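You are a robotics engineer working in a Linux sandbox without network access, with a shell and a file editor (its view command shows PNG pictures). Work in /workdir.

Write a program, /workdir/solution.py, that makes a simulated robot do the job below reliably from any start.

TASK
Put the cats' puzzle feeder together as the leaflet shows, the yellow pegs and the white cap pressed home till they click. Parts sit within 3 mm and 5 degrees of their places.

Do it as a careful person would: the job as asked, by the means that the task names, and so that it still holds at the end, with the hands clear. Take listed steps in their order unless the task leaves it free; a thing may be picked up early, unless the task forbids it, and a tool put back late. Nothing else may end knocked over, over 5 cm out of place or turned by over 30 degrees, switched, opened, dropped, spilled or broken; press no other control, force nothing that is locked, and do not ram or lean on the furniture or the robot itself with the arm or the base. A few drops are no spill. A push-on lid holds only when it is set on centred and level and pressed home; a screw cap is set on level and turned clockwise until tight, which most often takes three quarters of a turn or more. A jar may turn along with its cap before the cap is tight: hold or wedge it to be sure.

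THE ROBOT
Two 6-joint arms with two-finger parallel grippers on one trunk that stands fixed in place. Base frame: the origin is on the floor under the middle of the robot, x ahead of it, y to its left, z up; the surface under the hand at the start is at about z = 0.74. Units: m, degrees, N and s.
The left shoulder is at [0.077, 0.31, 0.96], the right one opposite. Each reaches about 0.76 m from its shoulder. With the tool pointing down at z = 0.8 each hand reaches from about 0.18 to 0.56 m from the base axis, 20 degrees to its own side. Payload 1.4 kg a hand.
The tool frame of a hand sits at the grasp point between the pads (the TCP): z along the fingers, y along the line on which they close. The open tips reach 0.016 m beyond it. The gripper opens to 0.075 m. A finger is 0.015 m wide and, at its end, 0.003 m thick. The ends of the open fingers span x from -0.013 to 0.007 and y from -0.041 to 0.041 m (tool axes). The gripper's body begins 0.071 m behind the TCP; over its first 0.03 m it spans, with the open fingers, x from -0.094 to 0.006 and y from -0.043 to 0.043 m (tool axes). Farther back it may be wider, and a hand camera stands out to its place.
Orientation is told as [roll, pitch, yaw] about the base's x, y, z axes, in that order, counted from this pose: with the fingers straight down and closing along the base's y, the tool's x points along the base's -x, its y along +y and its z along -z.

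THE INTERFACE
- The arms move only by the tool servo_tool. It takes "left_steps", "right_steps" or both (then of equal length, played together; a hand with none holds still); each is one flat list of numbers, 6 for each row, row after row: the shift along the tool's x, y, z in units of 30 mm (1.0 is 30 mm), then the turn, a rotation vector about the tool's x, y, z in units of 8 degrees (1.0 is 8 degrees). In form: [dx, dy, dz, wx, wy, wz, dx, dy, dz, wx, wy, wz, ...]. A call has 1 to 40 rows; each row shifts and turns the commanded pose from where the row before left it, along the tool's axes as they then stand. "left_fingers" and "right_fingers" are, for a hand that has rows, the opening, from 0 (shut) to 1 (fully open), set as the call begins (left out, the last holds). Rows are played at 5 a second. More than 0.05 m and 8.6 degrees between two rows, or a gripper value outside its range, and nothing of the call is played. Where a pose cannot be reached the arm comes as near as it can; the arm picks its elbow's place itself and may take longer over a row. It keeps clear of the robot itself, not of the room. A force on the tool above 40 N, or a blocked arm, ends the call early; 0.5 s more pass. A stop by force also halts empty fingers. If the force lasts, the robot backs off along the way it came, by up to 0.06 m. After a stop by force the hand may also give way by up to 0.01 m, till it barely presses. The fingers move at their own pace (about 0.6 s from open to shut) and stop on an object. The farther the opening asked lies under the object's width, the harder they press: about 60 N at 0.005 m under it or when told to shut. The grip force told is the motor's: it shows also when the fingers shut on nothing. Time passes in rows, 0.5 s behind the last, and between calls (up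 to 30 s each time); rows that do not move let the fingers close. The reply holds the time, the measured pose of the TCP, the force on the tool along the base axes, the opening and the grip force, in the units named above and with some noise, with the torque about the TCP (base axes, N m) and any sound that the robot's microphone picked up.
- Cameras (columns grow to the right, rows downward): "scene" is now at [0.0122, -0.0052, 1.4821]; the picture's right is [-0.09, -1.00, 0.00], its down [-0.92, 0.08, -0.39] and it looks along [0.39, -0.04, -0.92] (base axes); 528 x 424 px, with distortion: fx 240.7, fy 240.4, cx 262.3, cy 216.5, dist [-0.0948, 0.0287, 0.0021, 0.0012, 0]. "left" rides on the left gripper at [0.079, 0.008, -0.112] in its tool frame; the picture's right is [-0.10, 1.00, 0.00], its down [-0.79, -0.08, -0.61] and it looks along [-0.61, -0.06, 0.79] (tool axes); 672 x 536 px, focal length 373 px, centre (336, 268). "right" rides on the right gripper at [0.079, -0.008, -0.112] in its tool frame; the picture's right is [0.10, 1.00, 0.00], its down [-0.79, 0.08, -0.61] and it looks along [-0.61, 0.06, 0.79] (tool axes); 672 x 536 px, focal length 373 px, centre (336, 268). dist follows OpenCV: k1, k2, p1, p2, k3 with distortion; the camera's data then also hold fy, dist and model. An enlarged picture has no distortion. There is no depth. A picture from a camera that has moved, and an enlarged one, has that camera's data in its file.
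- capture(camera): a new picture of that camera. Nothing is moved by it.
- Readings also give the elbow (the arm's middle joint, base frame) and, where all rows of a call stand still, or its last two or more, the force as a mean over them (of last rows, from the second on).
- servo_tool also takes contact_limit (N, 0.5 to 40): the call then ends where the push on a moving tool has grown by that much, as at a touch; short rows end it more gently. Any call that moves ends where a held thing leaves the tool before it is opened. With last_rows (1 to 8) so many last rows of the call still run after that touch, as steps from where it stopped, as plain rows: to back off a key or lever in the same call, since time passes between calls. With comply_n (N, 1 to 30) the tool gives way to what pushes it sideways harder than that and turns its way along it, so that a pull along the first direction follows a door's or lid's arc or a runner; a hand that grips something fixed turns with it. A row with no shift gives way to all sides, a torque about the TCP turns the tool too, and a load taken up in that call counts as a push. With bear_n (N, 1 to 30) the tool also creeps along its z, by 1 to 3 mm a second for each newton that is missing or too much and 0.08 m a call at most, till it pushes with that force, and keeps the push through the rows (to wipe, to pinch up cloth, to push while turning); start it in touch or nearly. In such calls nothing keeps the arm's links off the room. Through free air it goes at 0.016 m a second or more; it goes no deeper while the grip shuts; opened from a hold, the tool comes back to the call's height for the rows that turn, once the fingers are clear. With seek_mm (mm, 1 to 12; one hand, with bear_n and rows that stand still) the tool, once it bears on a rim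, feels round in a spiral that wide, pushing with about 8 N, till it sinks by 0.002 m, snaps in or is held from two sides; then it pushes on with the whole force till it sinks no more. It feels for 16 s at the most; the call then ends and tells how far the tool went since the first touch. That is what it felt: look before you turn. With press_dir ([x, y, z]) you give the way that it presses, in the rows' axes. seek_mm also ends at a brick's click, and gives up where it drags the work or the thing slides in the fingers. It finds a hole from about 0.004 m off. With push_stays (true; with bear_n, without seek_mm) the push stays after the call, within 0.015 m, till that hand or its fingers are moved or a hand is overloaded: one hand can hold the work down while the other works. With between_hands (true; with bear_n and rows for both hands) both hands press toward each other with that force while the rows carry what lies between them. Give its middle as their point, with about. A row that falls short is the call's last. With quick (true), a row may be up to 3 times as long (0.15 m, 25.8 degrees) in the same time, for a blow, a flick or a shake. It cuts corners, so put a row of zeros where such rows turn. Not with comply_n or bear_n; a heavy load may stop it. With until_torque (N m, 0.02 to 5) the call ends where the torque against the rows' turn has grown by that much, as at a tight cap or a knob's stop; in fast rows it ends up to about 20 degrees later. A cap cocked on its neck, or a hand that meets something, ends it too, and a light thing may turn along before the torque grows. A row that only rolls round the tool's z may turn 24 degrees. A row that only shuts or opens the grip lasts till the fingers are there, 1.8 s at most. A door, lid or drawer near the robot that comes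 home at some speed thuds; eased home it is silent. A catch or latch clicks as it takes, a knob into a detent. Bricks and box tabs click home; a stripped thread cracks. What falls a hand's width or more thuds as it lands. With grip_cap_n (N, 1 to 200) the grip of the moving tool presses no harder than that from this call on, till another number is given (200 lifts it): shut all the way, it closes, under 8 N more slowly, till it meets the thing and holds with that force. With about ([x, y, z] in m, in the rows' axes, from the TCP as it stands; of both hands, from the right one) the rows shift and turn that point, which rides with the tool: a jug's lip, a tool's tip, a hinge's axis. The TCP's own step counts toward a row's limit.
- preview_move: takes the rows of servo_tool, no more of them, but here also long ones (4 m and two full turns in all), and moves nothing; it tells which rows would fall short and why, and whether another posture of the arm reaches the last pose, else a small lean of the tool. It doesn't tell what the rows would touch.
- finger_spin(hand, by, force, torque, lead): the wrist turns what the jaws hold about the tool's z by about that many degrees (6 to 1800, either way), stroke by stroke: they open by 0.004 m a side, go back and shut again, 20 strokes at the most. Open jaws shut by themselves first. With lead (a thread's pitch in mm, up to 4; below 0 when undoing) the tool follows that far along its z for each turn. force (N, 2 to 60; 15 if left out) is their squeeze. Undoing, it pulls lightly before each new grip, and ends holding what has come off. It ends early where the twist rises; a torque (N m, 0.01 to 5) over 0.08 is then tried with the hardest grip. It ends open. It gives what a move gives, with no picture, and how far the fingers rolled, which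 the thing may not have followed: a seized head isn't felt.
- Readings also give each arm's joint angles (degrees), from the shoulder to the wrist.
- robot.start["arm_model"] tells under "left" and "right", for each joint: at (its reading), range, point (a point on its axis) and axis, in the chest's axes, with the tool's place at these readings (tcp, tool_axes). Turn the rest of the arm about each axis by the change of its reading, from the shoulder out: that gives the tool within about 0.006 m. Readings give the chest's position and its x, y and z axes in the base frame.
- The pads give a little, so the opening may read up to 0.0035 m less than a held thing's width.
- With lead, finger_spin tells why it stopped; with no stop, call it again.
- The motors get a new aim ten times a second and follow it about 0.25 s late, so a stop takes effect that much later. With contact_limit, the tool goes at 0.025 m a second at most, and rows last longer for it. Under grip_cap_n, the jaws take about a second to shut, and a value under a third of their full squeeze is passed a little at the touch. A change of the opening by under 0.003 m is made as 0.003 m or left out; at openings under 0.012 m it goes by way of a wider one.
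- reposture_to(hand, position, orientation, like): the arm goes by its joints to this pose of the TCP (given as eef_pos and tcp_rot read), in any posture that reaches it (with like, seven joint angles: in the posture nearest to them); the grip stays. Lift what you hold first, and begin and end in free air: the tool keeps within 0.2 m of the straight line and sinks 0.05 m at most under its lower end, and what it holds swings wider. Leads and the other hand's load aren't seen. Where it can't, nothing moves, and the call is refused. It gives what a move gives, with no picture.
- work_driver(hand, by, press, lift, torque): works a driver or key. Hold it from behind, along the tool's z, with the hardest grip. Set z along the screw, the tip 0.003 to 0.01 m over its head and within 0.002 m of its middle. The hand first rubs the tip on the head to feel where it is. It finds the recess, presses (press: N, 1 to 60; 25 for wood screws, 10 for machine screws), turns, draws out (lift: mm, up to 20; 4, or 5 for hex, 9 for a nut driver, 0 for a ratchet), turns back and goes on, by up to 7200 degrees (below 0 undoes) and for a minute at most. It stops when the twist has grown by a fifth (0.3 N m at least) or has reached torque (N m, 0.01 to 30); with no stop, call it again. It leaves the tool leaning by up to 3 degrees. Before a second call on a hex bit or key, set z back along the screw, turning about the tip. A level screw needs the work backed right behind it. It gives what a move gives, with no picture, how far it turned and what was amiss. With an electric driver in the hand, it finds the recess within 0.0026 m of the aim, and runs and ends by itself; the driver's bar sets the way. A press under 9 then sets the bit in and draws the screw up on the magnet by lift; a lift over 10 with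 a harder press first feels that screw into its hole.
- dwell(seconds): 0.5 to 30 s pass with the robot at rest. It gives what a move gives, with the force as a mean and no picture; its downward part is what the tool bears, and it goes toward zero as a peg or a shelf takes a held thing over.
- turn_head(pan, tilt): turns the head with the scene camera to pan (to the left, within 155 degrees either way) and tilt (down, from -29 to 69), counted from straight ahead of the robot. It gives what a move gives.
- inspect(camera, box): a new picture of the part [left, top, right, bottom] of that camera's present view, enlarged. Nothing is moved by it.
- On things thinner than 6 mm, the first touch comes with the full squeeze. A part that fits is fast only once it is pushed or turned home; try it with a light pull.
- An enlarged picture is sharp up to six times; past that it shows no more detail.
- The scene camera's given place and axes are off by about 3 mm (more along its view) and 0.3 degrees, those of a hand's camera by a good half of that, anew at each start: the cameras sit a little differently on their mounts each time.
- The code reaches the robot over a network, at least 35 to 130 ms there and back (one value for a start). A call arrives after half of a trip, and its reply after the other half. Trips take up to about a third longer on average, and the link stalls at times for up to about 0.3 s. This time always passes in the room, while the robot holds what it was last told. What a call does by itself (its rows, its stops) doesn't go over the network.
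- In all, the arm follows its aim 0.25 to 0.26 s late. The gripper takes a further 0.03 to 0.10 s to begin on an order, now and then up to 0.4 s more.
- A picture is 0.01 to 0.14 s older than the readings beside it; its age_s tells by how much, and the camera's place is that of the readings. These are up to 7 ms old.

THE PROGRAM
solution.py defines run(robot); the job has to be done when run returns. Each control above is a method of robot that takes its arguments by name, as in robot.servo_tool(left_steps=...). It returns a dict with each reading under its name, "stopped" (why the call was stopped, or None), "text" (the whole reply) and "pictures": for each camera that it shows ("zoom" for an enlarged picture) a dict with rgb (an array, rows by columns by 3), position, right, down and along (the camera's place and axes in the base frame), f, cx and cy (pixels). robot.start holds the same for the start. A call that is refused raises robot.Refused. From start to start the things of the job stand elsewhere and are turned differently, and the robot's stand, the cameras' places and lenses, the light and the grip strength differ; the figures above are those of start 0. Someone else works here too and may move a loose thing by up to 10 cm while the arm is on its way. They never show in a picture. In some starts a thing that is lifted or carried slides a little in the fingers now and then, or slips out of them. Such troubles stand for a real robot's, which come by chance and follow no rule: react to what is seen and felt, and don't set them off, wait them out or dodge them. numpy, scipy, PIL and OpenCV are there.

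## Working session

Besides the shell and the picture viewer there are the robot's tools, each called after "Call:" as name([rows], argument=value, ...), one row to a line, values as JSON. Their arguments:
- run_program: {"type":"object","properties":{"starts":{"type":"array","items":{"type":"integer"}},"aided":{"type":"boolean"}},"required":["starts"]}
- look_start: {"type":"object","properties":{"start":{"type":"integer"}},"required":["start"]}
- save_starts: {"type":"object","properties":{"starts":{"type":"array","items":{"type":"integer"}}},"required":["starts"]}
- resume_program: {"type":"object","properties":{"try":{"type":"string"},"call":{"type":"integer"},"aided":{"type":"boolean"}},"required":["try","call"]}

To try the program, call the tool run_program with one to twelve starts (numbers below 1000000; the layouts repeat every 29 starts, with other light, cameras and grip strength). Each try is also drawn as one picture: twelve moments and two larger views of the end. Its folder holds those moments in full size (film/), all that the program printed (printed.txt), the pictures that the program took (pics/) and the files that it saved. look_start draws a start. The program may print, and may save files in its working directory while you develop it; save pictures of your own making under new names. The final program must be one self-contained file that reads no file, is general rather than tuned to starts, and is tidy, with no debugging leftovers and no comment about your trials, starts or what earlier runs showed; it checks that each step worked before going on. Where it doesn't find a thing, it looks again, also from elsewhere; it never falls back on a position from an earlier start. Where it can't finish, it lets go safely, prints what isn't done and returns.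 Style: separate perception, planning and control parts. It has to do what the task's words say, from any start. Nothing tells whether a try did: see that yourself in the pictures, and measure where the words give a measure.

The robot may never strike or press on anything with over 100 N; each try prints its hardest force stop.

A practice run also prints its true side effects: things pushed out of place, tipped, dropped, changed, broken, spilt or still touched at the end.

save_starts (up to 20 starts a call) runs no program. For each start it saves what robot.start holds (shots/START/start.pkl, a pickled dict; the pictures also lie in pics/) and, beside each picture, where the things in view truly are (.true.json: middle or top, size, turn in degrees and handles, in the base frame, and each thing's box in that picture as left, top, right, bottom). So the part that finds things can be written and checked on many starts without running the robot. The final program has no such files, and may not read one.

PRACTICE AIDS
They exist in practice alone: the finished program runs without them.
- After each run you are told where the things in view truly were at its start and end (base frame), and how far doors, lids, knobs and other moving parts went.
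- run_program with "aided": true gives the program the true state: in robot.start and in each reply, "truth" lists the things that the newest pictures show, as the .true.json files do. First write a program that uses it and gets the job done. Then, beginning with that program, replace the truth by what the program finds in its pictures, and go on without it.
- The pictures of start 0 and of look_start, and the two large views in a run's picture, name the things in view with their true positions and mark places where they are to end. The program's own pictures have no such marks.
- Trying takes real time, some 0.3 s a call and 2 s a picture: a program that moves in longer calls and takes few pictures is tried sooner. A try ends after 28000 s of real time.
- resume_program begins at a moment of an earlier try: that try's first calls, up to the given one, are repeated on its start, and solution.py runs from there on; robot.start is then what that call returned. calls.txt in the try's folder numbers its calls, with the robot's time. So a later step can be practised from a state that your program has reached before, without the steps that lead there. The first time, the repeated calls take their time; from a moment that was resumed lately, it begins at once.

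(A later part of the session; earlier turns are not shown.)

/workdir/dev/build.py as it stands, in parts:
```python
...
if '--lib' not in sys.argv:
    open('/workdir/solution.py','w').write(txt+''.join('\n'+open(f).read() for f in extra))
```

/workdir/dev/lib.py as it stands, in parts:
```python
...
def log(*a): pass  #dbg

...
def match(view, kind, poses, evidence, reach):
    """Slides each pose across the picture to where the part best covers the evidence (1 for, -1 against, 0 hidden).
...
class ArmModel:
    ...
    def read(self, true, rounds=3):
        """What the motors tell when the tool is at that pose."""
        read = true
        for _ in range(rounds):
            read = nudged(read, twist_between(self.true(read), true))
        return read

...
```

Call:
run_program(starts=[27,28,1027,1055,1031,23,21,10,25,15,1,2])

```text
start 27: the program ran to its end; ended at 829 s after 700 calls; force stops 0; side effects: none; picture: runs/034_start27/film.png
truly, at the start (base frame, m): puzzle board middle [0.534, 0.077, 0.773], turned 98.0 degrees; treat cup middle [0.314, 0.262, 0.758], turned 37.0 degrees; cup lid middle [0.417, 0.462, 0.759], turned -34.0 degrees; treat cup middle [0.532, 0.399, 0.764], turned -75.0 degrees; cup lid middle [0.588, 0.495, 0.754], turned 14.0 degrees; treat cup middle [0.625, 0.355, 0.764], turned -104.0 degrees; cup lid middle [0.51, 0.52, 0.754], turned -175.0 degrees; paw tunnel middle [0.564, -0.174, 0.767], turned -172.0 degrees; paddle spinner middle [0.515, -0.32, 0.76], turned -45.0 degrees; puzzle peg middle [0.364, -0.267, 0.748], turned 75.0 degrees; puzzle peg middle [0.6, -0.267, 0.753], turned -114.0 degrees; puzzle peg middle [0.663, -0.194, 0.748], turned -174.0 degrees; puzzle peg middle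 [0.666, -0.247, 0.751], turned 67.0 degrees; axle cap middle [0.298, -0.297, 0.749], turned -120.0 degrees; spinner board middle [0.53, -0.285, 0.75], turned -90.0 degrees; cup board middle [0.53, 0.375, 0.743], turned -90.0 degrees
truly, at the end (base frame, m): puzzle board middle [0.365, 0.009, 0.773], turned 109.0 degrees; treat cup middle [0.313, -0.008, 0.77], turned 1.0 degrees; cup lid middle [0.283, 0.077, 0.795], turned 172.0 degrees; treat cup middle [0.342, -0.093, 0.77], turned -139.0 degrees; cup lid middle [0.312, -0.008, 0.795], turned -87.0 degrees; treat cup middle [0.283, 0.077, 0.77], turned -144.0 degrees; cup lid middle [0.342, -0.094, 0.795], turned 109.0 degrees; paw tunnel middle [0.442, -0.07, 0.784], turned 109.0 degrees; paddle spinner middle [0.376, 0.117, 0.78], turned -26.0 degrees; puzzle peg middle [0.444, 0.007, 0.783], turned -50.0 degrees; puzzle peg middle [0.378, 0.039, 0.783], turned -37.0 degrees; puzzle peg middle [0.395, -0.01, 0.783], turned 165.0 degrees; puzzle peg middle [0.427, 0.056, 0.783], turned -18.0 degrees; axle cap middle [0.376, 0.117, 0.805], turned -88.0 degrees
Setback: the left hand doesn't see the board where it was
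The feeder is put together.

start 28: the program ran to its end; ended at 849 s after 728 calls; force stops 1, the hardest at 40 N; side effects: none; picture: runs/034_start28/film.png
truly, at the start (base frame, m): puzzle board middle [0.484, -0.151, 0.773], turned 177.0 degrees; treat cup middle [0.453, 0.112, 0.758], turned 36.0 degrees; cup lid middle [0.417, 0.197, 0.76], turned -120.0 degrees; treat cup middle [0.514, 0.229, 0.764], turned -166.0 degrees; cup lid middle [0.519, 0.298, 0.76], turned -102.0 degrees; treat cup middle [0.634, 0.185, 0.764], turned -56.0 degrees; cup lid middle [0.621, 0.37, 0.754], turned 153.0 degrees; paw tunnel middle [0.521, -0.426, 0.775], turned 95.0 degrees; paddle spinner middle [0.492, -0.519, 0.76], turned 98.0 degrees; puzzle peg middle [0.426, -0.44, 0.753], turned -11.0 degrees; puzzle peg middle [0.671, -0.471, 0.747], turned -6.0 degrees; puzzle peg middle [0.422, -0.498, 0.753], turned 11.0 degrees; puzzle peg middle [0.608, -0.289, 0.748], turned 72.0 degrees; axle cap middle [0.364, -0.457, 0.749], turned -165.0 degrees; cup board middle [0.53, 0.225, 0.743], turned -90.0 degrees; spinner board middle [0.53, -0.435, 0.75], turned -90.0 degrees
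truly, at the end (base frame, m): puzzle board middle [0.357, -0.041, 0.773], turned 124.0 degrees; treat cup middle [0.363, -0.147, 0.77], turned 35.0 degrees; cup lid middle [0.363, -0.146, 0.795], turned -97.0 degrees; treat cup middle [0.312, -0.071, 0.77], turned 151.0 degrees; cup lid middle [0.311, -0.071, 0.795], turned -154.0 degrees; treat cup middle [0.261, 0.002, 0.77], turned -137.0 degrees; cup lid middle [0.261, 0.003, 0.795], turned 16.0 degrees; paw tunnel middle [0.453, -0.096, 0.784], turned 124.0 degrees; paddle spinner middle [0.34, 0.067, 0.78], turned 169.0 degrees; puzzle peg middle [0.405, 0.021, 0.783], turned -82.0 degrees; puzzle peg middle [0.362, -0.009, 0.783], turned 54.0 degrees; puzzle peg middle [0.392, -0.052, 0.783], turned -52.0 degrees; puzzle peg middle [0.434, -0.022, 0.783], turned -39.0 degrees; axle cap middle [0.34, 0.066, 0.805], turned -93.0 degrees
Setback: the left hand doesn't see the peg where it was
The feeder is put together.

start 1027: the program ran to its end; ended at 812 s after 717 calls; force stops 0; side effects: none; picture: runs/034_start1027/film.png
truly, at the start (base frame, m): puzzle board middle [0.437, -0.086, 0.773], turned -172.0 degrees; treat cup middle [0.46, 0.262, 0.764], turned 177.0 degrees; cup lid middle [0.334, 0.253, 0.754], turned -114.0 degrees; treat cup middle [0.576, 0.229, 0.764], turned -80.0 degrees; cup lid middle [0.483, 0.407, 0.754], turned -159.0 degrees; treat cup middle [0.605, 0.415, 0.758], turned 55.0 degrees; cup lid middle [0.56, 0.318, 0.76], turned 105.0 degrees; paw tunnel middle [0.563, -0.406, 0.773], turned -86.0 degrees; paddle spinner middle [0.454, -0.469, 0.76], turned 108.0 degrees; puzzle peg middle [0.436, -0.374, 0.753], turned -150.0 degrees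; puzzle peg middle [0.563, -0.258, 0.747], turned 72.0 degrees; puzzle peg middle [0.685, -0.332, 0.747], turned -13.0 degrees; puzzle peg middle [0.54, -0.518, 0.748], turned 58.0 degrees; axle cap middle [0.345, -0.423, 0.749], turned 86.0 degrees; cup board middle [0.53, 0.275, 0.743], turned -90.0 degrees; spinner board middle [0.531, -0.385, 0.75], turned -93.0 degrees
truly, at the end (base frame, m): puzzle board middle [0.346, -0.038, 0.773], turned 169.0 degrees; treat cup middle [0.335, -0.091, 0.77], turned 135.0 degrees; cup lid middle [0.422, -0.11, 0.795], turned -71.0 degrees; treat cup middle [0.248, -0.074, 0.77], turned -138.0 degrees; cup lid middle [0.335, -0.091, 0.795], turned 135.0 degrees; treat cup middle [0.423, -0.11, 0.77], turned -6.0 degrees; cup lid middle [0.247, -0.073, 0.795], turned 60.0 degrees; paw tunnel middle [0.454, -0.011, 0.784], turned -12.0 degrees; paddle spinner middle [0.26, 0.027, 0.78], turned 124.0 degrees; puzzle peg middle [0.389, 0.029, 0.783], turned 172.0 degrees; puzzle peg middle [0.378, -0.022, 0.783], turned -146.0 degrees; puzzle peg middle [0.338, 0.039, 0.783], turned -147.0 degrees; puzzle peg middle [0.327, -0.012, 0.783], turned -114.0 degrees; axle cap middle [0.259, 0.026, 0.805], turned -170.0 degrees
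The feeder is put together.

start 1055: the program ran to its end; ended at 924 s after 723 calls; force stops 1, the hardest at 40 N; side effects: none; picture: runs/034_start1055/film.png
truly, at the start (base frame, m): puzzle board middle [0.599, -0.142, 0.773], turned -70.0 degrees; treat cup middle [0.468, 0.132, 0.762], turned -161.0 degrees; cup lid middle [0.466, 0.255, 0.76], turned -124.0 degrees; treat cup middle [0.58, 0.185, 0.764], turned -90.0 degrees; cup lid middle [0.58, 0.267, 0.76], turned -90.0 degrees; treat cup middle [0.663, 0.185, 0.764], turned -90.0 degrees; cup lid middle [0.676, 0.318, 0.758], turned -47.0 degrees; paw tunnel middle [0.697, -0.53, 0.767], turned -146.0 degrees; paddle spinner middle [0.565, -0.47, 0.76], turned -45.0 degrees; puzzle peg middle [0.41, -0.389, 0.747], turned 166.0 degrees; puzzle peg middle [0.466, -0.531, 0.752], turned -158.0 degrees; axle cap middle [0.485, -0.47, 0.755], turned 0.0 degrees; cup board middle [0.58, 0.225, 0.743], turned -90.0 degrees
truly, at the end (base frame, m): puzzle board middle [0.351, -0.047, 0.773], turned -95.0 degrees; treat cup middle [0.399, -0.141, 0.77], turned -163.0 degrees; cup lid middle [0.399, -0.14, 0.795], turned -135.0 degrees; treat cup middle [0.407, -0.051, 0.77], turned -124.0 degrees; cup lid middle [0.406, -0.051, 0.795], turned -140.0 degrees; treat cup middle [0.413, 0.038, 0.77], turned -153.0 degrees; cup lid middle [0.412, 0.037, 0.795], turned -143.0 degrees; paw tunnel middle [0.312, 0.057, 0.784], turned 85.0 degrees; paddle spinner middle [0.297, -0.14, 0.78], turned 41.0 degrees; puzzle peg middle [0.332, -0.017, 0.783], turned 178.0 degrees; puzzle peg middle [0.275, -0.064, 0.783], turned -49.0 degrees; puzzle peg middle [0.28, -0.012, 0.783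], turned -73.0 degrees; puzzle peg middle [0.327, -0.069, 0.783], turned 43.0 degrees; axle cap middle [0.297, -0.141, 0.805], turned 66.0 degrees
Setback: the cap hasn't clicked
The feeder is put together.

start 1031: the program ran to its end; ended at 764 s after 670 calls; force stops 0; side effects: none; picture: runs/034_start1031/film.png
truly, at the start (base frame, m): puzzle board middle [0.468, 0.069, 0.773], turned 10.0 degrees; treat cup middle [0.354, 0.287, 0.758], turned -146.0 degrees; cup lid middle [0.303, 0.427, 0.754], turned -167.0 degrees; treat cup middle [0.485, 0.398, 0.764], turned 8.0 degrees; cup lid middle [0.46, 0.514, 0.754], turned 105.0 degrees; treat cup middle [0.613, 0.335, 0.764], turned -90.0 degrees; paw tunnel middle [0.657, -0.194, 0.77], turned -4.0 degrees; paddle spinner middle [0.508, -0.349, 0.76], turned -120.0 degrees; puzzle peg middle [0.342, -0.235, 0.747], turned 104.0 degrees; puzzle peg middle [0.604, -0.171, 0.747], turned -120.0 degrees; puzzle peg middle [0.652, -0.366, 0.753], turned 93.0 degrees; puzzle peg middle [0.495, -0.175, 0.748], turned -94.0 degrees; axle cap middle [0.323, -0.312, 0.749], turned 167.0 degrees; cup board middle [0.53, 0.375, 0.743], turned -90.0 degrees; spinner board middle [0.53, -0.285, 0.75], turned -90.0 degrees
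truly, at the end (base frame, m): puzzle board middle [0.398, 0.047, 0.773], turned -6.0 degrees; treat cup middle [0.404, 0.102, 0.77], turned -170.0 degrees; cup lid middle [0.315, 0.113, 0.795], turned 95.0 degrees; treat cup middle [0.494, 0.093, 0.77], turned -43.0 degrees; cup lid middle [0.404, 0.102, 0.795], turned 40.0 degrees; treat cup middle [0.314, 0.112, 0.77], turned -158.0 degrees; cup lid middle [0.495, 0.092, 0.795], turned -14.0 degrees; paw tunnel middle [0.293, 0.009, 0.784], turned -6.0 degrees; paddle spinner middle [0.491, -0.009, 0.78], turned -141.0 degrees; puzzle peg middle [0.414, -0.029, 0.783], turned 10.0 degrees; puzzle peg middle [0.363, -0.024, 0.783], turned 9.0 degrees; puzzle peg middle [0.368, 0.028, 0.783], turned -150.0 degrees; puzzle peg middle [0.42, 0.023, 0.783], turned 74.0 degrees; axle cap middle [0.491, -0.009, 0.805], turned -60.0 degrees
The feeder is put together.

start 23: the program ran to its end; ended at 1123 s after 992 calls; force stops 1, the hardest at 40 N; side effects: none; picture: runs/034_start23/film.png
truly, at the start (base frame, m): puzzle board middle [0.473, -0.167, 0.773], turned 158.0 degrees; treat cup middle [0.464, 0.237, 0.764], turned 26.0 degrees; cup lid middle [0.306, 0.317, 0.754], turned 139.0 degrees; treat cup middle [0.539, 0.267, 0.764], turned 20.0 degrees; cup lid middle [0.462, 0.35, 0.754], turned -130.0 degrees; treat cup middle [0.574, 0.356, 0.758], turned -164.0 degrees; cup lid middle [0.618, 0.221, 0.76], turned -58.0 degrees; paw tunnel middle [0.61, -0.47, 0.777], turned -90.0 degrees; paddle spinner middle [0.5, -0.456, 0.76], turned -81.0 degrees; puzzle peg middle [0.416, -0.361, 0.754], turned -51.0 degrees; puzzle peg middle [0.395, -0.499, 0.752], turned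 -106.0 degrees; puzzle peg middle [0.619, -0.355, 0.753], turned -97.0 degrees; puzzle peg middle [0.609, -0.416, 0.753], turned -108.0 degrees; axle cap middle [0.29, -0.449, 0.749], turned -31.0 degrees; cup board middle [0.53, 0.225, 0.743], turned -90.0 degrees; spinner board middle [0.53, -0.435, 0.75], turned -90.0 degrees
truly, at the end (base frame, m): puzzle board middle [0.345, -0.055, 0.773], turned 120.0 degrees; treat cup middle [0.297, -0.083, 0.77], turned -16.0 degrees; cup lid middle [0.297, -0.084, 0.795], turned 62.0 degrees; treat cup middle [0.343, -0.161, 0.77], turned -95.0 degrees; cup lid middle [0.343, -0.162, 0.795], turned 164.0 degrees; treat cup middle [0.253, -0.006, 0.77], turned 96.0 degrees; cup lid middle [0.253, -0.006, 0.795], turned -140.0 degrees; paw tunnel middle [0.436, -0.118, 0.784], turned -60.0 degrees; paddle spinner middle [0.336, 0.052, 0.78], turned -15.0 degrees; puzzle peg middle [0.397, 0.003, 0.783], turned 16.0 degrees; puzzle peg middle [0.423, -0.042, 0.783], turned -37.0 degrees; puzzle peg middle [0.378, -0.068, 0.783], turned -29.0 degrees; puzzle peg middle [0.352, -0.024, 0.784], turned -44.0 degrees; axle cap middle [0.336, 0.053, 0.805], turned 52.0 degrees
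Setback: the right arm was stopped: stopped in row 16 (right hand): the held thing left the tool; the commanded pose is now the measured one
Setback: the right arm was stopped: stopped in row 21 (right hand): the held thing left the tool; the commanded pose is now the measured one
Setback: the peg hasn't clicked
Setback: the cap doesn't go in
The feeder is put together.

start 21: the program ran to its end; ended at 960 s after 812 calls; force stops 2, the hardest at 42 N; side effects: none; picture: runs/034_start21/film.png
truly, at the start (base frame, m): puzzle board middle [0.513, -0.135, 0.773], turned 33.0 degrees; treat cup middle [0.457, 0.111, 0.764], turned 150.0 degrees; cup lid middle [0.325, 0.248, 0.754], turned -156.0 degrees; treat cup middle [0.47, 0.324, 0.758], turned 167.0 degrees; cup lid middle [0.584, 0.325, 0.754], turned 173.0 degrees; treat cup middle [0.615, 0.129, 0.764], turned -92.0 degrees; cup lid middle [0.539, 0.191, 0.76], turned -121.0 degrees; paw tunnel middle [0.671, -0.572, 0.771], turned 45.0 degrees; paddle spinner middle [0.508, -0.533, 0.76], turned -49.0 degrees; puzzle peg middle [0.38, -0.396, 0.747], turned -68.0 degrees; puzzle peg middle [0.645, -0.474, 0.753], turned 106.0 degrees; puzzle peg middle [0.607, -0.403, 0.747], turned 60.0 degrees; puzzle peg middle [0.645, -0.427, 0.753], turned -158.0 degrees; axle cap middle [0.429, -0.527, 0.755], turned -4.0 degrees; spinner board middle [0.526, -0.499, 0.75], turned -94.0 degrees; cup board middle [0.533, 0.171, 0.743], turned -92.0 degrees
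truly, at the end (base frame, m): puzzle board middle [0.356, -0.038, 0.773], turned -7.0 degrees; treat cup middle [0.364, 0.016, 0.77], turned 136.0 degrees; cup lid middle [0.364, 0.016, 0.795], turned 170.0 degrees; treat cup middle [0.453, 0.005, 0.77], turned 124.0 degrees; cup lid middle [0.273, 0.029, 0.795], turned 103.0 degrees; treat cup middle [0.274, 0.029, 0.77], turned -176.0 degrees; cup lid middle [0.453, 0.005, 0.795], turned -150.0 degrees; paw tunnel middle [0.25, -0.073, 0.784], turned 173.0 degrees; paddle spinner middle [0.447, -0.097, 0.78], turned -53.0 degrees; puzzle peg middle [0.371, -0.115, 0.783], turned -41.0 degrees; puzzle peg middle [0.325, -0.057, 0.783], turned -109.0 degrees; puzzle peg middle [0.378, -0.064, 0.787], turned 48.0 degrees; puzzle peg middle [0.32, -0.109, 0.786], turned -173.0 degrees; axle cap middle [0.448, -0.096, 0.805], turned 45.0 degrees
Setback: the tunnel slipped out
Setback: the peg hasn't clicked
Setback: the right fingers shut to 0.0000 m instead of 0.0090 m
Setback: the right arm doesn't reach that far
The feeder is put together.

start 10: the program ran to its end; ended at 1062 s after 919 calls; force stops 0; side effects: none; picture: runs/034_start10/film.png
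truly, at the start (base frame, m): puzzle board middle [0.481, -0.133, 0.773], turned 161.0 degrees; treat cup middle [0.474, 0.162, 0.764], turned -100.0 degrees; cup lid middle [0.35, 0.215, 0.754], turned -43.0 degrees; treat cup middle [0.58, 0.185, 0.764], turned -90.0 degrees; cup lid middle [0.539, 0.358, 0.754], turned -31.0 degrees; treat cup middle [0.663, 0.185, 0.764], turned -90.0 degrees; cup lid middle [0.574, 0.265, 0.76], turned -7.0 degrees; paw tunnel middle [0.705, -0.561, 0.768], turned -153.0 degrees; paddle spinner middle [0.565, -0.47, 0.76], turned -45.0 degrees; puzzle peg middle [0.416, -0.387, 0.747], turned -154.0 degrees; puzzle peg middle [0.691, -0.41, 0.753], turned 94.0 degrees; puzzle peg middle [0.644, -0.414, 0.765], turned -179.0 degrees; puzzle peg middle [0.722, -0.365, 0.747], turned 6.0 degrees; axle cap middle [0.417, -0.477, 0.749], turned -139.0 degrees; spinner board middle [0.58, -0.435, 0.75], turned -90.0 degrees; cup board middle [0.58, 0.225, 0.743], turned -90.0 degrees
truly, at the end (base frame, m): puzzle board middle [0.342, -0.015, 0.773], turned 100.0 degrees; treat cup middle [0.289, -0.024, 0.77], turned -110.0 degrees; cup lid middle [0.303, -0.113, 0.795], turned -68.0 degrees; treat cup middle [0.304, -0.113, 0.77], turned -130.0 degrees; cup lid middle [0.288, -0.025, 0.795], turned -85.0 degrees; treat cup middle [0.272, 0.063, 0.77], turned 156.0 degrees; cup lid middle [0.272, 0.063, 0.795], turned -49.0 degrees; paw tunnel middle [0.407, -0.105, 0.784], turned -79.0 degrees; paddle spinner middle [0.37, 0.089, 0.78], turned -34.0 degrees; puzzle peg middle [0.42, -0.029, 0.783], turned -6.0 degrees; puzzle peg middle [0.36, 0.012, 0.783], turned 34.0 degrees; puzzle peg middle [0.369, -0.039, 0.783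], turned -25.0 degrees; puzzle peg middle [0.411, 0.022, 0.783], turned -55.0 degrees; axle cap middle [0.37, 0.089, 0.805], turned -29.0 degrees
Setback: the cup can't be seated as it is held
The feeder is put together.

start 25: the program ran to its end; ended at 867 s after 748 calls; force stops 0; side effects: none; picture: runs/034_start25/film.png
truly, at the start (base frame, m): puzzle board middle [0.493, 0.032, 0.773], turned 144.0 degrees; treat cup middle [0.36, 0.282, 0.758], turned 132.0 degrees; cup lid middle [0.372, 0.405, 0.754], turned 148.0 degrees; treat cup middle [0.516, 0.312, 0.764], turned 120.0 degrees; cup lid middle [0.545, 0.473, 0.754], turned 61.0 degrees; treat cup middle [0.663, 0.285, 0.764], turned -90.0 degrees; cup lid middle [0.624, 0.472, 0.754], turned 74.0 degrees; paw tunnel middle [0.66, -0.37, 0.777], turned -90.0 degrees; paddle spinner middle [0.55, -0.415, 0.76], turned -93.0 degrees; puzzle peg middle [0.397, -0.263, 0.747], turned 140.0 degrees; puzzle peg middle [0.724, -0.39, 0.748], turned -19.0 degrees; puzzle peg middle [0.678, -0.322, 0.754], turned -113.0 degrees; puzzle peg middle [0.483, -0.416, 0.753], turned 139.0 degrees; axle cap middle [0.485, -0.37, 0.755], turned 0.0 degrees; spinner board middle [0.58, -0.335, 0.75], turned -90.0 degrees; cup board middle [0.58, 0.325, 0.743], turned -90.0 degrees
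truly, at the end (base frame, m): puzzle board middle [0.384, -0.011, 0.773], turned 116.0 degrees; treat cup middle [0.375, -0.115, 0.77], turned 100.0 degrees; cup lid middle [0.335, -0.035, 0.795], turned 80.0 degrees; treat cup middle [0.335, -0.035, 0.77], turned 72.0 degrees; cup lid middle [0.375, -0.116, 0.795], turned -14.0 degrees; treat cup middle [0.295, 0.045, 0.77], turned -123.0 degrees; cup lid middle [0.294, 0.045, 0.795], turned -12.0 degrees; paw tunnel middle [0.471, -0.079, 0.784], turned -64.0 degrees; paddle spinner middle [0.381, 0.097, 0.78], turned -19.0 degrees; puzzle peg middle [0.463, -0.003, 0.783], turned -29.0 degrees; puzzle peg middle [0.44, 0.043, 0.783], turned -38.0 degrees; puzzle peg middle [0.393, 0.02, 0.783], turned -60.0 degrees; puzzle peg middle [0.416, -0.027, 0.784], turned -92.0 degrees; axle cap middle [0.382, 0.097, 0.805], turned 12.0 degrees
The feeder is put together.

start 15: the program ran to its end; ended at 980 s after 765 calls; force stops 0; side effects: none; picture: runs/034_start15/film.png
truly, at the start (base frame, m): puzzle board middle [0.501, -0.063, 0.773], turned -150.0 degrees; treat cup middle [0.478, 0.17, 0.764], turned 100.0 degrees; cup lid middle [0.326, 0.282, 0.754], turned 180.0 degrees; treat cup middle [0.525, 0.364, 0.758], turned 84.0 degrees; cup lid middle [0.589, 0.223, 0.76], turned -87.0 degrees; treat cup middle [0.628, 0.362, 0.758], turned -110.0 degrees; cup lid middle [0.566, 0.289, 0.76], turned 8.0 degrees; paw tunnel middle [0.678, -0.423, 0.777], turned -49.0 degrees; paddle spinner middle [0.576, -0.483, 0.76], turned 102.0 degrees; puzzle peg middle [0.407, -0.353, 0.747], turned 165.0 degrees; puzzle peg middle [0.482, -0.531, 0.753], turned 13.0 degrees; puzzle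 peg middle [0.602, -0.39, 0.777], turned 2.0 degrees; puzzle peg middle [0.725, -0.501, 0.748], turned -17.0 degrees; axle cap middle [0.37, -0.471, 0.749], turned 133.0 degrees; spinner board middle [0.573, -0.443, 0.75], turned -88.0 degrees
truly, at the end (base frame, m): puzzle board middle [0.374, -0.053, 0.773], turned -162.0 degrees; treat cup middle [0.39, -0.105, 0.77], turned 82.0 degrees; cup lid middle [0.391, -0.106, 0.795], turned 167.0 degrees; treat cup middle [0.476, -0.078, 0.77], turned 61.0 degrees; cup lid middle [0.476, -0.077, 0.795], turned -107.0 degrees; treat cup middle [0.306, -0.133, 0.77], turned 104.0 degrees; cup lid middle [0.306, -0.132, 0.795], turned -49.0 degrees; paw tunnel middle [0.454, 0.023, 0.784], turned 17.0 degrees; paddle spinner middle [0.266, -0.04, 0.78], turned -117.0 degrees; puzzle peg middle [0.344, -0.04, 0.783], turned -68.0 degrees; puzzle peg middle [0.394, -0.024, 0.783], turned -29.0 degrees; puzzle peg middle [0.378, 0.026, 0.783], turned 97.0 degrees; puzzle peg middle [0.329, 0.01, 0.783], turned 161.0 degrees; axle cap middle [0.267, -0.039, 0.805], turned -120.0 degrees
Setback: the right arm was stopped: stopped in row 20 (right hand): the held thing left the tool; the commanded pose is now the measured one
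Setback: it isn't clear how the peg lies
Setback: the right fingers shut to 0.0000 m instead of 0.0160 m
Setback: it isn't clear how the peg lies
The feeder is put together.

start 1: the program ran to its end; ended at 977 s after 841 calls; force stops 0; side effects: none; picture: runs/034_start1/film.png
truly, at the start (base frame, m): puzzle board middle [0.45, 0.035, 0.773], turned -47.0 degrees; treat cup middle [0.274, 0.274, 0.758], turned -152.0 degrees; cup lid middle [0.397, 0.378, 0.759], turned -155.0 degrees; treat cup middle [0.517, 0.371, 0.764], turned 96.0 degrees; cup lid middle [0.487, 0.513, 0.754], turned -71.0 degrees; cup lid middle [0.59, 0.507, 0.754], turned -155.0 degrees; paw tunnel middle [0.572, -0.199, 0.77], turned -80.0 degrees; paddle spinner middle [0.522, -0.377, 0.76], turned -100.0 degrees; puzzle peg middle [0.369, -0.238, 0.747], turned 3.0 degrees; puzzle peg middle [0.652, -0.28, 0.753], turned -125.0 degrees; puzzle peg middle [0.519, -0.291, 0.753], turned -145.0 degrees; puzzle peg middle [0.61, -0.285, 0.753], turned -93.0 degrees; axle cap middle [0.372, -0.313, 0.749], turned 29.0 degrees; cup board middle [0.53, 0.375, 0.743], turned -90.0 degrees; spinner board middle [0.541, -0.299, 0.75], turned -87.0 degrees
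truly, at the end (base frame, m): puzzle board middle [0.411, 0.037, 0.773], turned -34.0 degrees; treat cup middle [0.367, 0.134, 0.77], turned 166.0 degrees; cup lid middle [0.367, 0.134, 0.795], turned 152.0 degrees; treat cup middle [0.442, 0.084, 0.77], turned 52.0 degrees; cup lid middle [0.441, 0.084, 0.795], turned -135.0 degrees; treat cup middle [0.516, 0.034, 0.77], turned -105.0 degrees; cup lid middle [0.515, 0.034, 0.795], turned -173.0 degrees; paw tunnel middle [0.302, 0.054, 0.784], turned -34.0 degrees; paddle spinner middle [0.468, -0.055, 0.78], turned -79.0 degrees; puzzle peg middle [0.39, -0.037, 0.783], turned 73.0 degrees; puzzle peg middle [0.347, -0.008, 0.783], turned -107.0 degrees; puzzle peg middle [0.419, 0.006, 0.783], turned -18.0 degrees; puzzle peg middle [0.376, 0.035, 0.783], turned -48.0 degrees; axle cap middle [0.467, -0.055, 0.805], turned 70.0 degrees
Setback: the left fingers shut to 0.0244 m instead of 0.0150 m
Setback: the right fingers shut to 0.0000 m instead of 0.0160 m
Setback: the right fingers shut to 0.0005 m instead of 0.0155 m
The feeder is put together.

start 2: the program ran to its end; ended at 894 s after 802 calls; force stops 0; side effects: none; picture: runs/034_start2/film.png
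truly, at the start (base frame, m): puzzle board middle [0.551, 0.035, 0.773], turned 73.0 degrees; treat cup middle [0.331, 0.28, 0.758], turned -66.0 degrees; cup lid middle [0.426, 0.378, 0.76], turned 105.0 degrees; treat cup middle [0.53, 0.335, 0.764], turned -90.0 degrees; cup lid middle [0.589, 0.405, 0.76], turned -78.0 degrees; treat cup middle [0.458, 0.509, 0.758], turned 139.0 degrees; cup lid middle [0.632, 0.522, 0.754], turned -5.0 degrees; paw tunnel middle [0.593, -0.275, 0.777], turned -7.0 degrees; paddle spinner middle [0.509, -0.365, 0.76], turned 0.0 degrees; puzzle peg middle [0.369, -0.261, 0.747], turned 127.0 degrees; puzzle peg middle [0.487, -0.259, 0.753], turned 105.0 degrees; puzzle peg middle [0.508, -0.205, 0.753], turned -91.0 degrees; puzzle peg middle [0.498, -0.295, 0.753], turned -26.0 degrees; axle cap middle [0.349, -0.331, 0.749], turned -70.0 degrees; spinner board middle [0.53, -0.285, 0.75], turned -90.0 degrees; cup board middle [0.53, 0.375, 0.743], turned -90.0 degrees
truly, at the end (base frame, m): puzzle board middle [0.37, 0.006, 0.773], turned 118.0 degrees; treat cup middle [0.322, -0.02, 0.77], turned -123.0 degrees; cup lid middle [0.363, -0.099, 0.795], turned -58.0 degrees; treat cup middle [0.278, 0.059, 0.77], turned -150.0 degrees; cup lid middle [0.322, -0.02, 0.795], turned -168.0 degrees; treat cup middle [0.363, -0.099, 0.77], turned 65.0 degrees; cup lid middle [0.278, 0.06, 0.795], turned -143.0 degrees; paw tunnel middle [0.459, -0.06, 0.784], turned -62.0 degrees; paddle spinner middle [0.365, 0.115, 0.78], turned 73.0 degrees; puzzle peg middle [0.449, 0.016, 0.783], turned -27.0 degrees; puzzle peg middle [0.378, 0.038, 0.783], turned 173.0 degrees; puzzle peg middle [0.425, 0.062, 0.783], turned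 -140.0 degrees; puzzle peg middle [0.403, -0.008, 0.783], turned -67.0 degrees; axle cap middle [0.365, 0.114, 0.805], turned 174.0 degrees
Setback: the left arm was stopped: stopped in row 19 (left hand): the held thing left the tool; the commanded pose is now the measured one
Setback: the right arm was stopped: stopped in row 1 (right hand): the held thing left the tool; the commanded pose is now the measured one
The feeder is put together.
```

```bash
cd /workdir && grep -nE "landed peg|finish peg|snap|SETBACK|depth|PICK peg" runs/034_start21/log.txt | cut -d: -f2- | cut -c1-170
```

```text
341 SETBACK the tunnel slipped out
418 PICK peg [377.4 -391.5 747.9] t 89.88 merit -0.03 right r0.32 tilt20 spin36 lean12 m44 el131 (0, 0, -9, 0, 9, 0, 10, 110, 0) w16+14 scoop0
456 landed peg foot-entry [0.7 -1.2 -4.1] miss [-1.1 1.8 0.0] tilt 0.15
459   depth 10.38
460     ! ['heard: snap'] None
473 PICK peg [641.4 -422.3 754.0] t 92.43 merit -0.81 right r0.59 tilt48 spin-59 lean-43 m10 el42 (0, 0, -3, 0, 9, 0, 10, 140, 0) w16+14 scoop0
513 landed peg foot-entry [0.8 -1.7 -4.3] miss [-0.3 2.0 0.0] tilt 0.35
516   depth 9.56
519 SETBACK the left arm was stopped: stopped in row 2 (left hand): the force on the tool passed its limit at 41 N (the readings are from after the stop); the commanded p
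524 finish peg [2.2 -3.0 0.2] 5.59 0.94
534 PICK peg [603.8 -399.1 747.5] t 90.68 merit -0.51 right r0.56 tilt34 spin-17 lean-25 m17 el56 (0, 0, -9, 0, 9, 0, 13, -60, 0) w16+14 scoop0
563 PICK peg [323.8 125.3 747.8] t 90.05 merit -0.01 right r0.51 tilt15 spin-12 lean-3 m21 el63 (0, 0, -9, 0, 9, 0, 10, -75, 0) w16+14 scoop0
602 landed peg foot-entry [0.7 -2.1 -4.6] miss [-1.2 1.2 0.0] tilt 2.42
605   depth 10.31
608 SETBACK the left arm was stopped: stopped in row 2 (left hand): the force on the tool passed its limit at 42 N (the readings are from after the stop); the commanded p
613 finish peg [2.7 -4.2 2.3] 6.73 0.95
613 SETBACK the peg hasn't clicked
633 landed peg foot-entry [0.4 -2.0 -9.7] miss [-2.2 4.3 0.0] tilt 7.81
636   depth 7.99
639 SETBACK the left arm was stopped: stopped in row 2 (left hand): the arm was blocked; the commanded pose is now the measured one
644 finish peg [2.1 -3.1 0.3] 4.85 0.94
654 PICK peg [642.3 -469.9 753.7] t 90.73 merit -2.04 right r0.58 tilt33 spin40 lean7 m22 el66 (0, 0, -25, 0, 9, 0, 12, 120, 0) w9+7 scoop0
662 SETBACK the right fingers shut to 0.0000 m instead of 0.0090 m
675 PICK peg [661.2 -483.2 751.2] t 96.98 merit -0.89 right r0.61 tilt38 spin23 lean17 m14 el50 (0, 0, -9, 0, 9, 0, 13, 135, 0) w16+12 scoop0
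677 SETBACK the right arm doesn't reach that far
688 PICK peg [661.3 -483.2 751.1] t 96.88 merit -1.71 right r0.61 tilt38 spin23 lean17 m14 el50 (0, 0, -9, 0, 9, 0, 13, 135, 0) w16+12 scoop0
727 landed peg foot-entry [1.1 -2.1 -6.2] miss [-1.2 1.4 0.0] tilt 0.35
728     ! ['heard: snap'] None
800     ! ['heard: snap'] None
```

```bash
cd /workdir && awk '($1>=509 && $1<=524)||($1>=600 && $1<=644)' runs/034_start21/log.txt | cut -c1-150; sed -n 1,200p dev/dbg.py | grep -n "press\|ease" 
```

```text
509     go l [-0.9 1.9 -1.0 | 0.1 0.1 -0.1] w 13.60
510     go l [-0.5 -0.2 0.7 | 0.0 0.0 -0.0] w 13.60
511   press 4 3 False z 72.82
512   held peg [-0.1 -0.0 0.1 | 0.0 0.1 0.1] score 0.91
513   board [-0.7 -0.4 -0.0 | 0.0 -0.0 -0.1] share 0.87
513 landed peg foot-entry [0.8 -1.7 -4.3] miss [-0.3 2.0 0.0] tilt 0.35
514   press 30 8 False z 65.43
515   eased z 67.71
516   held peg [0.1 -0.0 0.1 | 0.1 1.6 -0.2] score 0.90
516   depth 9.56
517   press 30 20 False z 61.88
519     ! ['stopped in row 2 (left hand): the force on the tool passed its limit at 41 N (the readings are from after the stop); the commanded pose is
519 SETBACK the left arm was stopped: stopped in row 2 (left hand): the force on the tool passed its limit at 41 N (the readings are from after the st
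520   eased z 63.29
521   let go z 63.49
523   board [-2.1 1.5 0.9 | 0.0 -0.1 -1.2] share 0.70
524   check peg [2.2 -3.0 0.2] turn 5.59 score 0.94
524 finish peg [2.2 -3.0 0.2] 5.59 0.94
600   press 4 3 False z 75.71
601   held peg [0.8 0.0 -0.0 | 0.1 3.4 -0.1] score 0.92
602   board [0.3 0.4 -0.2 | 0.1 0.0 0.1] share 0.72
602 landed peg foot-entry [0.7 -2.1 -4.6] miss [-1.2 1.2 0.0] tilt 2.42
603   press 30 8 False z 67.95
604   eased z 70.05
605   held peg [1.1 -0.2 -0.7 | 0.4 6.0 -0.5] score 0.91
605   depth 10.31
606   press 30 20 False z 65.88
608     ! ['stopped in row 2 (left hand): the force on the tool passed its limit at 42 N (the readings are from after the stop); the commanded pose is
608 SETBACK the left arm was stopped: stopped in row 2 (left hand): the force on the tool passed its limit at 42 N (the readings are from after the st
609   eased z 69.25
610   let go z 69.14
612   board [-0.3 -0.0 0.5 | -0.0 -0.0 0.0] share 0.68
613   check peg [2.7 -4.2 2.3] turn 6.73 score 0.95
613 finish peg [2.7 -4.2 2.3] 6.73 0.95
613 SETBACK the peg hasn't clicked
614   let go z 110.88
624 SURVEY real 1137 cpu 122 sim 740 [359.3 -39.1] -5.72 seated 9 loose 4 trays 4
624 PICK in place -0.00 left
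626   part peg [3.3 -1.3 -5.2] turn 1.59 score 0.98
628   check peg [0.4 0.4 -0.9] turn 0.74 score 0.94
629     go l [0.6 0.8 2.8 | 0.0 -0.2 0.0] w 29.20
630     go l [0.6 0.8 -0.4 | -0.1 -0.0 -0.0] w 29.20
630   reached l [0.6 0.8 -2.4 | 0.0 -0.3 -0.1] along 2.40
631   grip 13.60
632   held peg [-0.3 -0.3 -0.7 | 0.3 0.5 -0.4] score 0.89
633   board [1.1 0.2 0.4 | -0.0 0.0 0.2] share 0.74
633 landed peg foot-entry [0.4 -2.0 -9.7] miss [-2.2 4.3 0.0] tilt 7.81
634   press 30 8 False z 64.09
635   eased z 68.46
636   held peg [0.2 0.1 -0.1 | -0.2 0.8 0.2] score 0.90
636   depth 7.99
637   press 30 20 False z 62.34
639     ! ['stopped in row 2 (left hand): the arm was blocked; the commanded pose is now the measured one'] stopped in row 2 (left hand): the arm was 
639 SETBACK the left arm was stopped: stopped in row 2 (left hand): the arm was blocked; the commanded pose is now the measured one
640   eased z 64.62
641   let go z 64.81
643   board [-2.7 2.8 1.2 | -0.0 0.1 -0.3] share 0.64
644   check peg [2.1 -3.1 0.3] turn 4.85 score 0.94
644 finish peg [2.1 -3.1 0.3] 4.85 0.94
66:_method(Arm,'press',lambda r,s,f,n: log('  press',f,n,s.clicked,'z',s.tool[2,3]*1000-740))
67:_method(Arm,'ease',lambda r,s: log('  eased z',s.tool[2,3]*1000-740))
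69:_method(Planner,'pick_to_press',lambda r,s: log('PICK in place',r.merit,r.side))
```

```bash
cd /workdir && grep -E "finish (peg|cap)" runs/0{2[4-9],3[0-9]}_start*/log.txt | sed 's/runs\///;s/\/log.txt//' | cut -c1-100; python3 - <<'EOF'
import glob,re
from collections import Counter
for run in ('026','027','034'):
  for d in sorted(glob.glob(f'/workdir/runs/{run}_start*')):
    L=open(d+'/log.txt').read().split('\n'); out=[]; cur=None
    for l in L:
        m=re.match(r'\d+ landed (peg|cap)',l)
        if m: cur=[m[1][0]]; out.append(cur)
        elif re.match(r'\d+ (PICK|SURVEY)',l): cur=None
        elif cur is not None:
            if 'press 30 8' in l: cur.append('p'+('!' if 'True' in l else ''))
            elif 'press 30 20' in l: cur.append('P'+('!' if 'True' in l else ''))
            elif 'heard: snap' in l and not cur[-1].endswith('!'): cur.append('s')
            elif 'SETBACK' in l and 'stopped' in l: cur.append('X')
    print(d[-12:].split('/')[-1],' '.join(c[0]+':'+''.join(c[1:]) for c in out))
EOF
```

```text
026_start9:739 finish cap [3.4 0.8 -7.6] 2.87 0.42
027_start18:496 finish peg [2.7 -3.7 2.5] 7.11 0.94
027_start18:527 finish peg [2.6 -3.5 1.8] 6.17 0.94
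027_start18:783 finish peg [1.5 -2.8 2.2] 6.39 0.87
027_start18:814 finish peg [1.4 -3.3 2.1] 5.80 0.94
027_start18:875 finish peg [-0.0 -3.8 2.8] 7.28 0.93
034_start1055:689 finish cap [1.2 -0.7 3.0] 2.36 0.80
034_start21:524 finish peg [2.2 -3.0 0.2] 5.59 0.94
034_start21:613 finish peg [2.7 -4.2 2.3] 6.73 0.95
034_start21:644 finish peg [2.1 -3.1 0.3] 4.85 0.94
034_start23:703 finish peg [-2.0 -1.7 2.7] 2.07 0.34
026_start0 p:sp! p:psP! p:sp! p:sp! c:sp!
026_start10 p:psP! p:psP! p:psP!
026_start11 p:sp! p:psP! p:psP!
026_start12 
026_start13 p:psP! p:sp! p:p p:sp! p:psP! c:sp!
026_start5 p:psP! p:sp! p:sp! p: p:sp! c:sp!
026_start6 p:sp! p:sp! p:sp! p:ps c:psP!
026_start7 p:sp! p:sp! p:p p: p:sp! p:psP! c:sp!
026_start9 p:ps p:p p:psP! p:sp! p:sp! c:pP c:p c:p c:p c:sp!
027_start15 p:psP! p:sp! p:sp!
027_start16 p:sp! p:psP! p:p p:p p:psP! p:p p:sp! c:psP!
027_start17 p:p p:sp! p:sp! p:psP! p:psP! c:ps
027_start18 p:pPX p:pPX p:pPs p:psP! p: p:sp! p:pPX p:pPX p:pPX p:pPX p:psP! c:psP!
027_start19 p:p p:sp! p:sp! p:sp! p:psP! c:psP!
027_start20 p:sp! p:psP! p:psP! p:psP! c:sp!
027_start21 
027_start22 p:psP! p:sp! p:sp! p:psP! c:sp!
027_start23 
027_start24 p:sp! p:sp! p:sp! p:sp! c:sp!
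027_start25 p:psP! p:psP! p:psP!
027_start26 p:sp! p:sp! p:psP! p:psP! c:sp!
034_start1 p:p p:sp! p:sp! p:ps p:sp! c:psP!
034_start10 p:p p:psP! p: p:psP! p:sp! p:psP! c:p c:sp!
34_start1027 p:sp! p:psP! p:sp! p:sp! c:ps
34_start1031 p:sp! p:sp! p:p p:psP! p:sp! c:psP!
34_start1055 p:psP! p:sp! p:sp! p:p p:sp! c:pPX c:sp!
034_start15 p:psP! p:ps p:p p:sp! p:sp! c:sp!
034_start2 p:p p:psP! p:p p:psP! p:psP! p:sp! c:p c:psP!
034_start21 p:psP! p:pPX p:pPX p:pPX p:sp! c:sp!
034_start23 p:p p:sp! p:psP! p:sp! p:p p:pPX p:psP! c:p c:p c:p c:p c:p c:p c:p c:p c:psP!
034_start25 p:psP! p:psP! p:sp! p:p p:p p:psP! c:sp!
034_start27 p:psP! p:psP! p:psP! p:sp! c:ps
034_start28 p:pPsX p:psP! p:sp! p:sp! c:sp!
```

```bash
cd /workdir; sed -n 510,521p runs/034_start21/calls.txt | cut -c1-200; sed -n 1,30p dev/dbg.py
```

```text
510 601.0 s servo_tool
511 602.2 s servo_tool
512 602.2 s inspect
513 602.3 s capture
514 604.6 s servo_tool
515 605.5 s servo_tool
516 605.6 s inspect
517 610.2 s servo_tool
518 611.1 s servo_tool
519 612.1 s servo_tool
520 612.8 s servo_tool
521 614.0 s servo_tool

# ---- development only: logging wrappers
_F=open('log.txt','w'); _N=[0]; _T0=time.time(); _CALL=[0]; _SIM=[0]
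def _fmt(x):
    if isinstance(x,np.ndarray): return '['+' '.join(f'{v*1000:.1f}' for v in x.ravel())+']'
    if isinstance(x,(float,np.floating)): return f'{x:.2f}'
    return str(x)
def log(*a): _F.write(f'{_CALL[0]} '+' '.join(_fmt(x) for x in a)+'\n'); _F.flush()
def _tw(a,b):
    t=twist_between(a,b); return '['+' '.join(f'{v*1000:.1f}' for v in t[:3])+' | '+' '.join(f'{v*57.3:.1f}' for v in t[3:])+']'
def _save(tag,view,**kw):
    _N[0]+=1; name=f'L{_CALL[0]:04d}_{tag}'
    jpg=cv2.imencode('.jpg',np.uint8(np.clip(view.rgb*170,0,255)),[1,95,cv2.IMWRITE_JPEG_SAMPLING_FACTOR,cv2.IMWRITE_JPEG_SAMPLING_FACTOR_444])[1]
    def pk(v):
        if isinstance(v,Part): return ('part',v.kind.name,v.pose,v.score,v.sunk)
        if isinstance(v,np.ndarray) and v.dtype==bool: return ('mask',cv2.imencode('.png',np.uint8(v))[1])
        return v
    pickle.dump(dict(jpg=jpg,camera=view.camera,f=view.f,centre=view.centre,**{k:pk(v) for k,v in kw.items()}),open(name+'.pkl','wb'))
def _wrap(name,after):
    f=globals()[name]
    def g(*a,**k):
        r=f(*a,**k); after(r,*a,**k); return r
    globals()[name]=g
def _a(r,view,board,seated,hidden,spread):
    _save('board',view,board=board,seated=[SEATS.index(s) for s in seated],hidden=hidden,spread=spread,seen=r[0]); log('  board',_tw(board,r[0]),'share',r[2])
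_wrap('spot_board',_a)
def _a(r,view,part,hidden,spread,loose): _save('part',view,part=part,hidden=hidden,spread=spread,seen=r); log('  part',part.kind.name,r.position-part.position,'turn',turn_apart(part.kind,part.pose,r.pose),'score',r.score)
_wrap('spot_part',_a)
def _a(r,view,tool,held,hidden,slack): _save('held',view,tool=tool,held=held,hidden=hidden,slack=slack,seen=r.within(tool)); log('  held',held.kind.name,_tw(held.pose,r.pose),'score',r.score)
_wrap('spot_held',_a)
```

```bash
cd /workdir && cat > dev/px.py <<'EOF'
import numpy as np
from scipy.spatial.transform import Rotation as R
np.set_printoptions(precision=1,suppress=True,linewidth=200)
DOWN=np.diag([-1.,1,-1])
def run(robot):
    S='left'; st={}
    def rd(r):
        return np.array(r[S+'_eef_pos']),R.from_euler('xyz',r[S+'_tcp_rot'],degrees=True)
    r=robot.dwell(seconds=.5); p0,R0=rd(r); st['r']=r
    def show(tag,r):
        p,Q=rd(r); st['r']=r
        print(tag,'d',(p-p0)*1000,'rot',(Q*R0.inv()).as_rotvec(degrees=True),'F',np.array(r[S+'_force']),'M',np.array(r[S+'_moment'])*10,'SNAP' if 'snap' in r['text'] else '',(r['stopped'] or '')[:60])
    def axes(): return rd(st['r'])[1].as_matrix()@DOWN
    def press(f,n,**k): show(f'press {f} {n} {k}',robot.servo_tool(**{S+'_steps':[0.]*6*n},bear_n=f,press_dir=(-axes()[2]).tolist(),**k))
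    def move(d,w=(0,0,0),n=1,**k):
        A=axes(); show(f'move {d} {w}',robot.servo_tool(**{S+'_steps':(list(A.T@np.array(d)/30/n)+list(A.T@np.array(w)/8/n))*n},**k))
    show('start',r); print(p0,axes()[:,2],r[S+'_joint angles'])
    BODY
EOF
cat > dev/px.sh <<'EOF'
python3 - "$1" <<'EOP'
import sys
open('/workdir/solution.py','w').write(open('/workdir/dev/px.py').read().replace('BODY',sys.argv[1].replace('\n','\n    ')))
EOP
EOF
cp solution.py solution_034.py; bash dev/px.sh "press(30,8)
press(30,20)
move((0,0,-15),n=2)
show('dwell',robot.dwell(seconds=1))"
```

```text
(no output)
```

Call:
resume_program(try="034_start21", call=513, aided=true)

```text
start 21: the program ran to its end; ended at 612 s after 5 calls; force stops 0; side effects: pf peg4 is still touched; picture: runs/035_start21/film.png
truly, at the start (base frame, m): puzzle board middle [0.513, -0.135, 0.773], turned 33.0 degrees; treat cup middle [0.457, 0.111, 0.764], turned 150.0 degrees; cup lid middle [0.325, 0.248, 0.754], turned -156.0 degrees; treat cup middle [0.47, 0.324, 0.758], turned 167.0 degrees; cup lid middle [0.584, 0.325, 0.754], turned 173.0 degrees; treat cup middle [0.615, 0.129, 0.764], turned -92.0 degrees; cup lid middle [0.539, 0.191, 0.76], turned -121.0 degrees; paw tunnel middle [0.671, -0.572, 0.771], turned 45.0 degrees; paddle spinner middle [0.508, -0.533, 0.76], turned -49.0 degrees; puzzle peg middle [0.38, -0.396, 0.747], turned -68.0 degrees; puzzle peg middle [0.645, -0.474, 0.753], turned 106.0 degrees; puzzle peg middle [0.607, -0.403, 0.747], turned 60.0 degrees; puzzle peg middle [0.645, -0.427, 0.753], turned -158.0 degrees; axle cap middle [0.429, -0.527, 0.755], turned -4.0 degrees; spinner board middle [0.526, -0.499, 0.75], turned -94.0 degrees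; cup board middle [0.533, 0.171, 0.743], turned -92.0 degrees
truly, at the end (base frame, m): puzzle board middle [0.362, -0.045, 0.773], turned -5.0 degrees; cup lid middle [0.368, 0.009, 0.795], turned 172.0 degrees; cup lid middle [0.277, 0.019, 0.795], turned 106.0 degrees; treat cup middle [0.277, 0.019, 0.77], turned -173.0 degrees; paw tunnel middle [0.257, -0.084, 0.784], turned 175.0 degrees; paddle spinner middle [0.508, -0.533, 0.76], turned -49.0 degrees; puzzle peg middle [0.379, -0.121, 0.783], turned -39.0 degrees; puzzle peg middle [0.645, -0.474, 0.753], turned 106.0 degrees; puzzle peg middle [0.606, -0.403, 0.747], turned 59.0 degrees; puzzle peg middle [0.329, -0.12, 0.786], turned -171.0 degrees; axle cap middle [0.428, -0.528, 0.755], turned -4.0 degrees; cup board middle [0.533, 0.171, 0.743], turned -92.0 degrees; spinner board middle [0.525, -0.499, 0.75], turned -94.0 degrees
start d [0. 0. 0.] rot [0. 0. 0.] F [-0.1 -0.7  2.4] M [1.  0.4 0.1]  
[ 0.3 -0.1  0.8] [ 0.1 -0.3 -0.9] [56.8, 48.9, 0.0, 72.5, 39.6, 86.7, -12.0]
press 30 8 {} d [-0.1  0.1 -7.4] rot [-0.5 -0.3  0. ] F [-2.4  2.7 18.7] M [ 2.4  1.4 -0.3]  
press 30 20 {} d [  1.9  -5.9 -12.5] rot [-1.9 -0.3  0.6] F [-6.1 10.  29.2] M [2.3 2.6 0.5]  
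move (0, 0, -15) (0, 0, 0) d [  1.8  -5.8 -17.5] rot [-1.8 -0.1  0.7] F [-8.2 12.2 34.7] M [0.9 2.8 0.7]  
dwell d [ 0.2 -4.6 -8.6] rot [-1.9  0.4  0.8] F [ 0.6 -1.1  0.9] M [-0.3 -0.1  0.1]  stopped (left hand): the arm was blocked; the commanded pose
```

```bash
cd /workdir && bash dev/px.sh "press(30,8,comply_n=2)
press(30,10,comply_n=2)
press(30,10,comply_n=2)
show('dwell',robot.dwell(seconds=1))"
```

```text
(no output)
```

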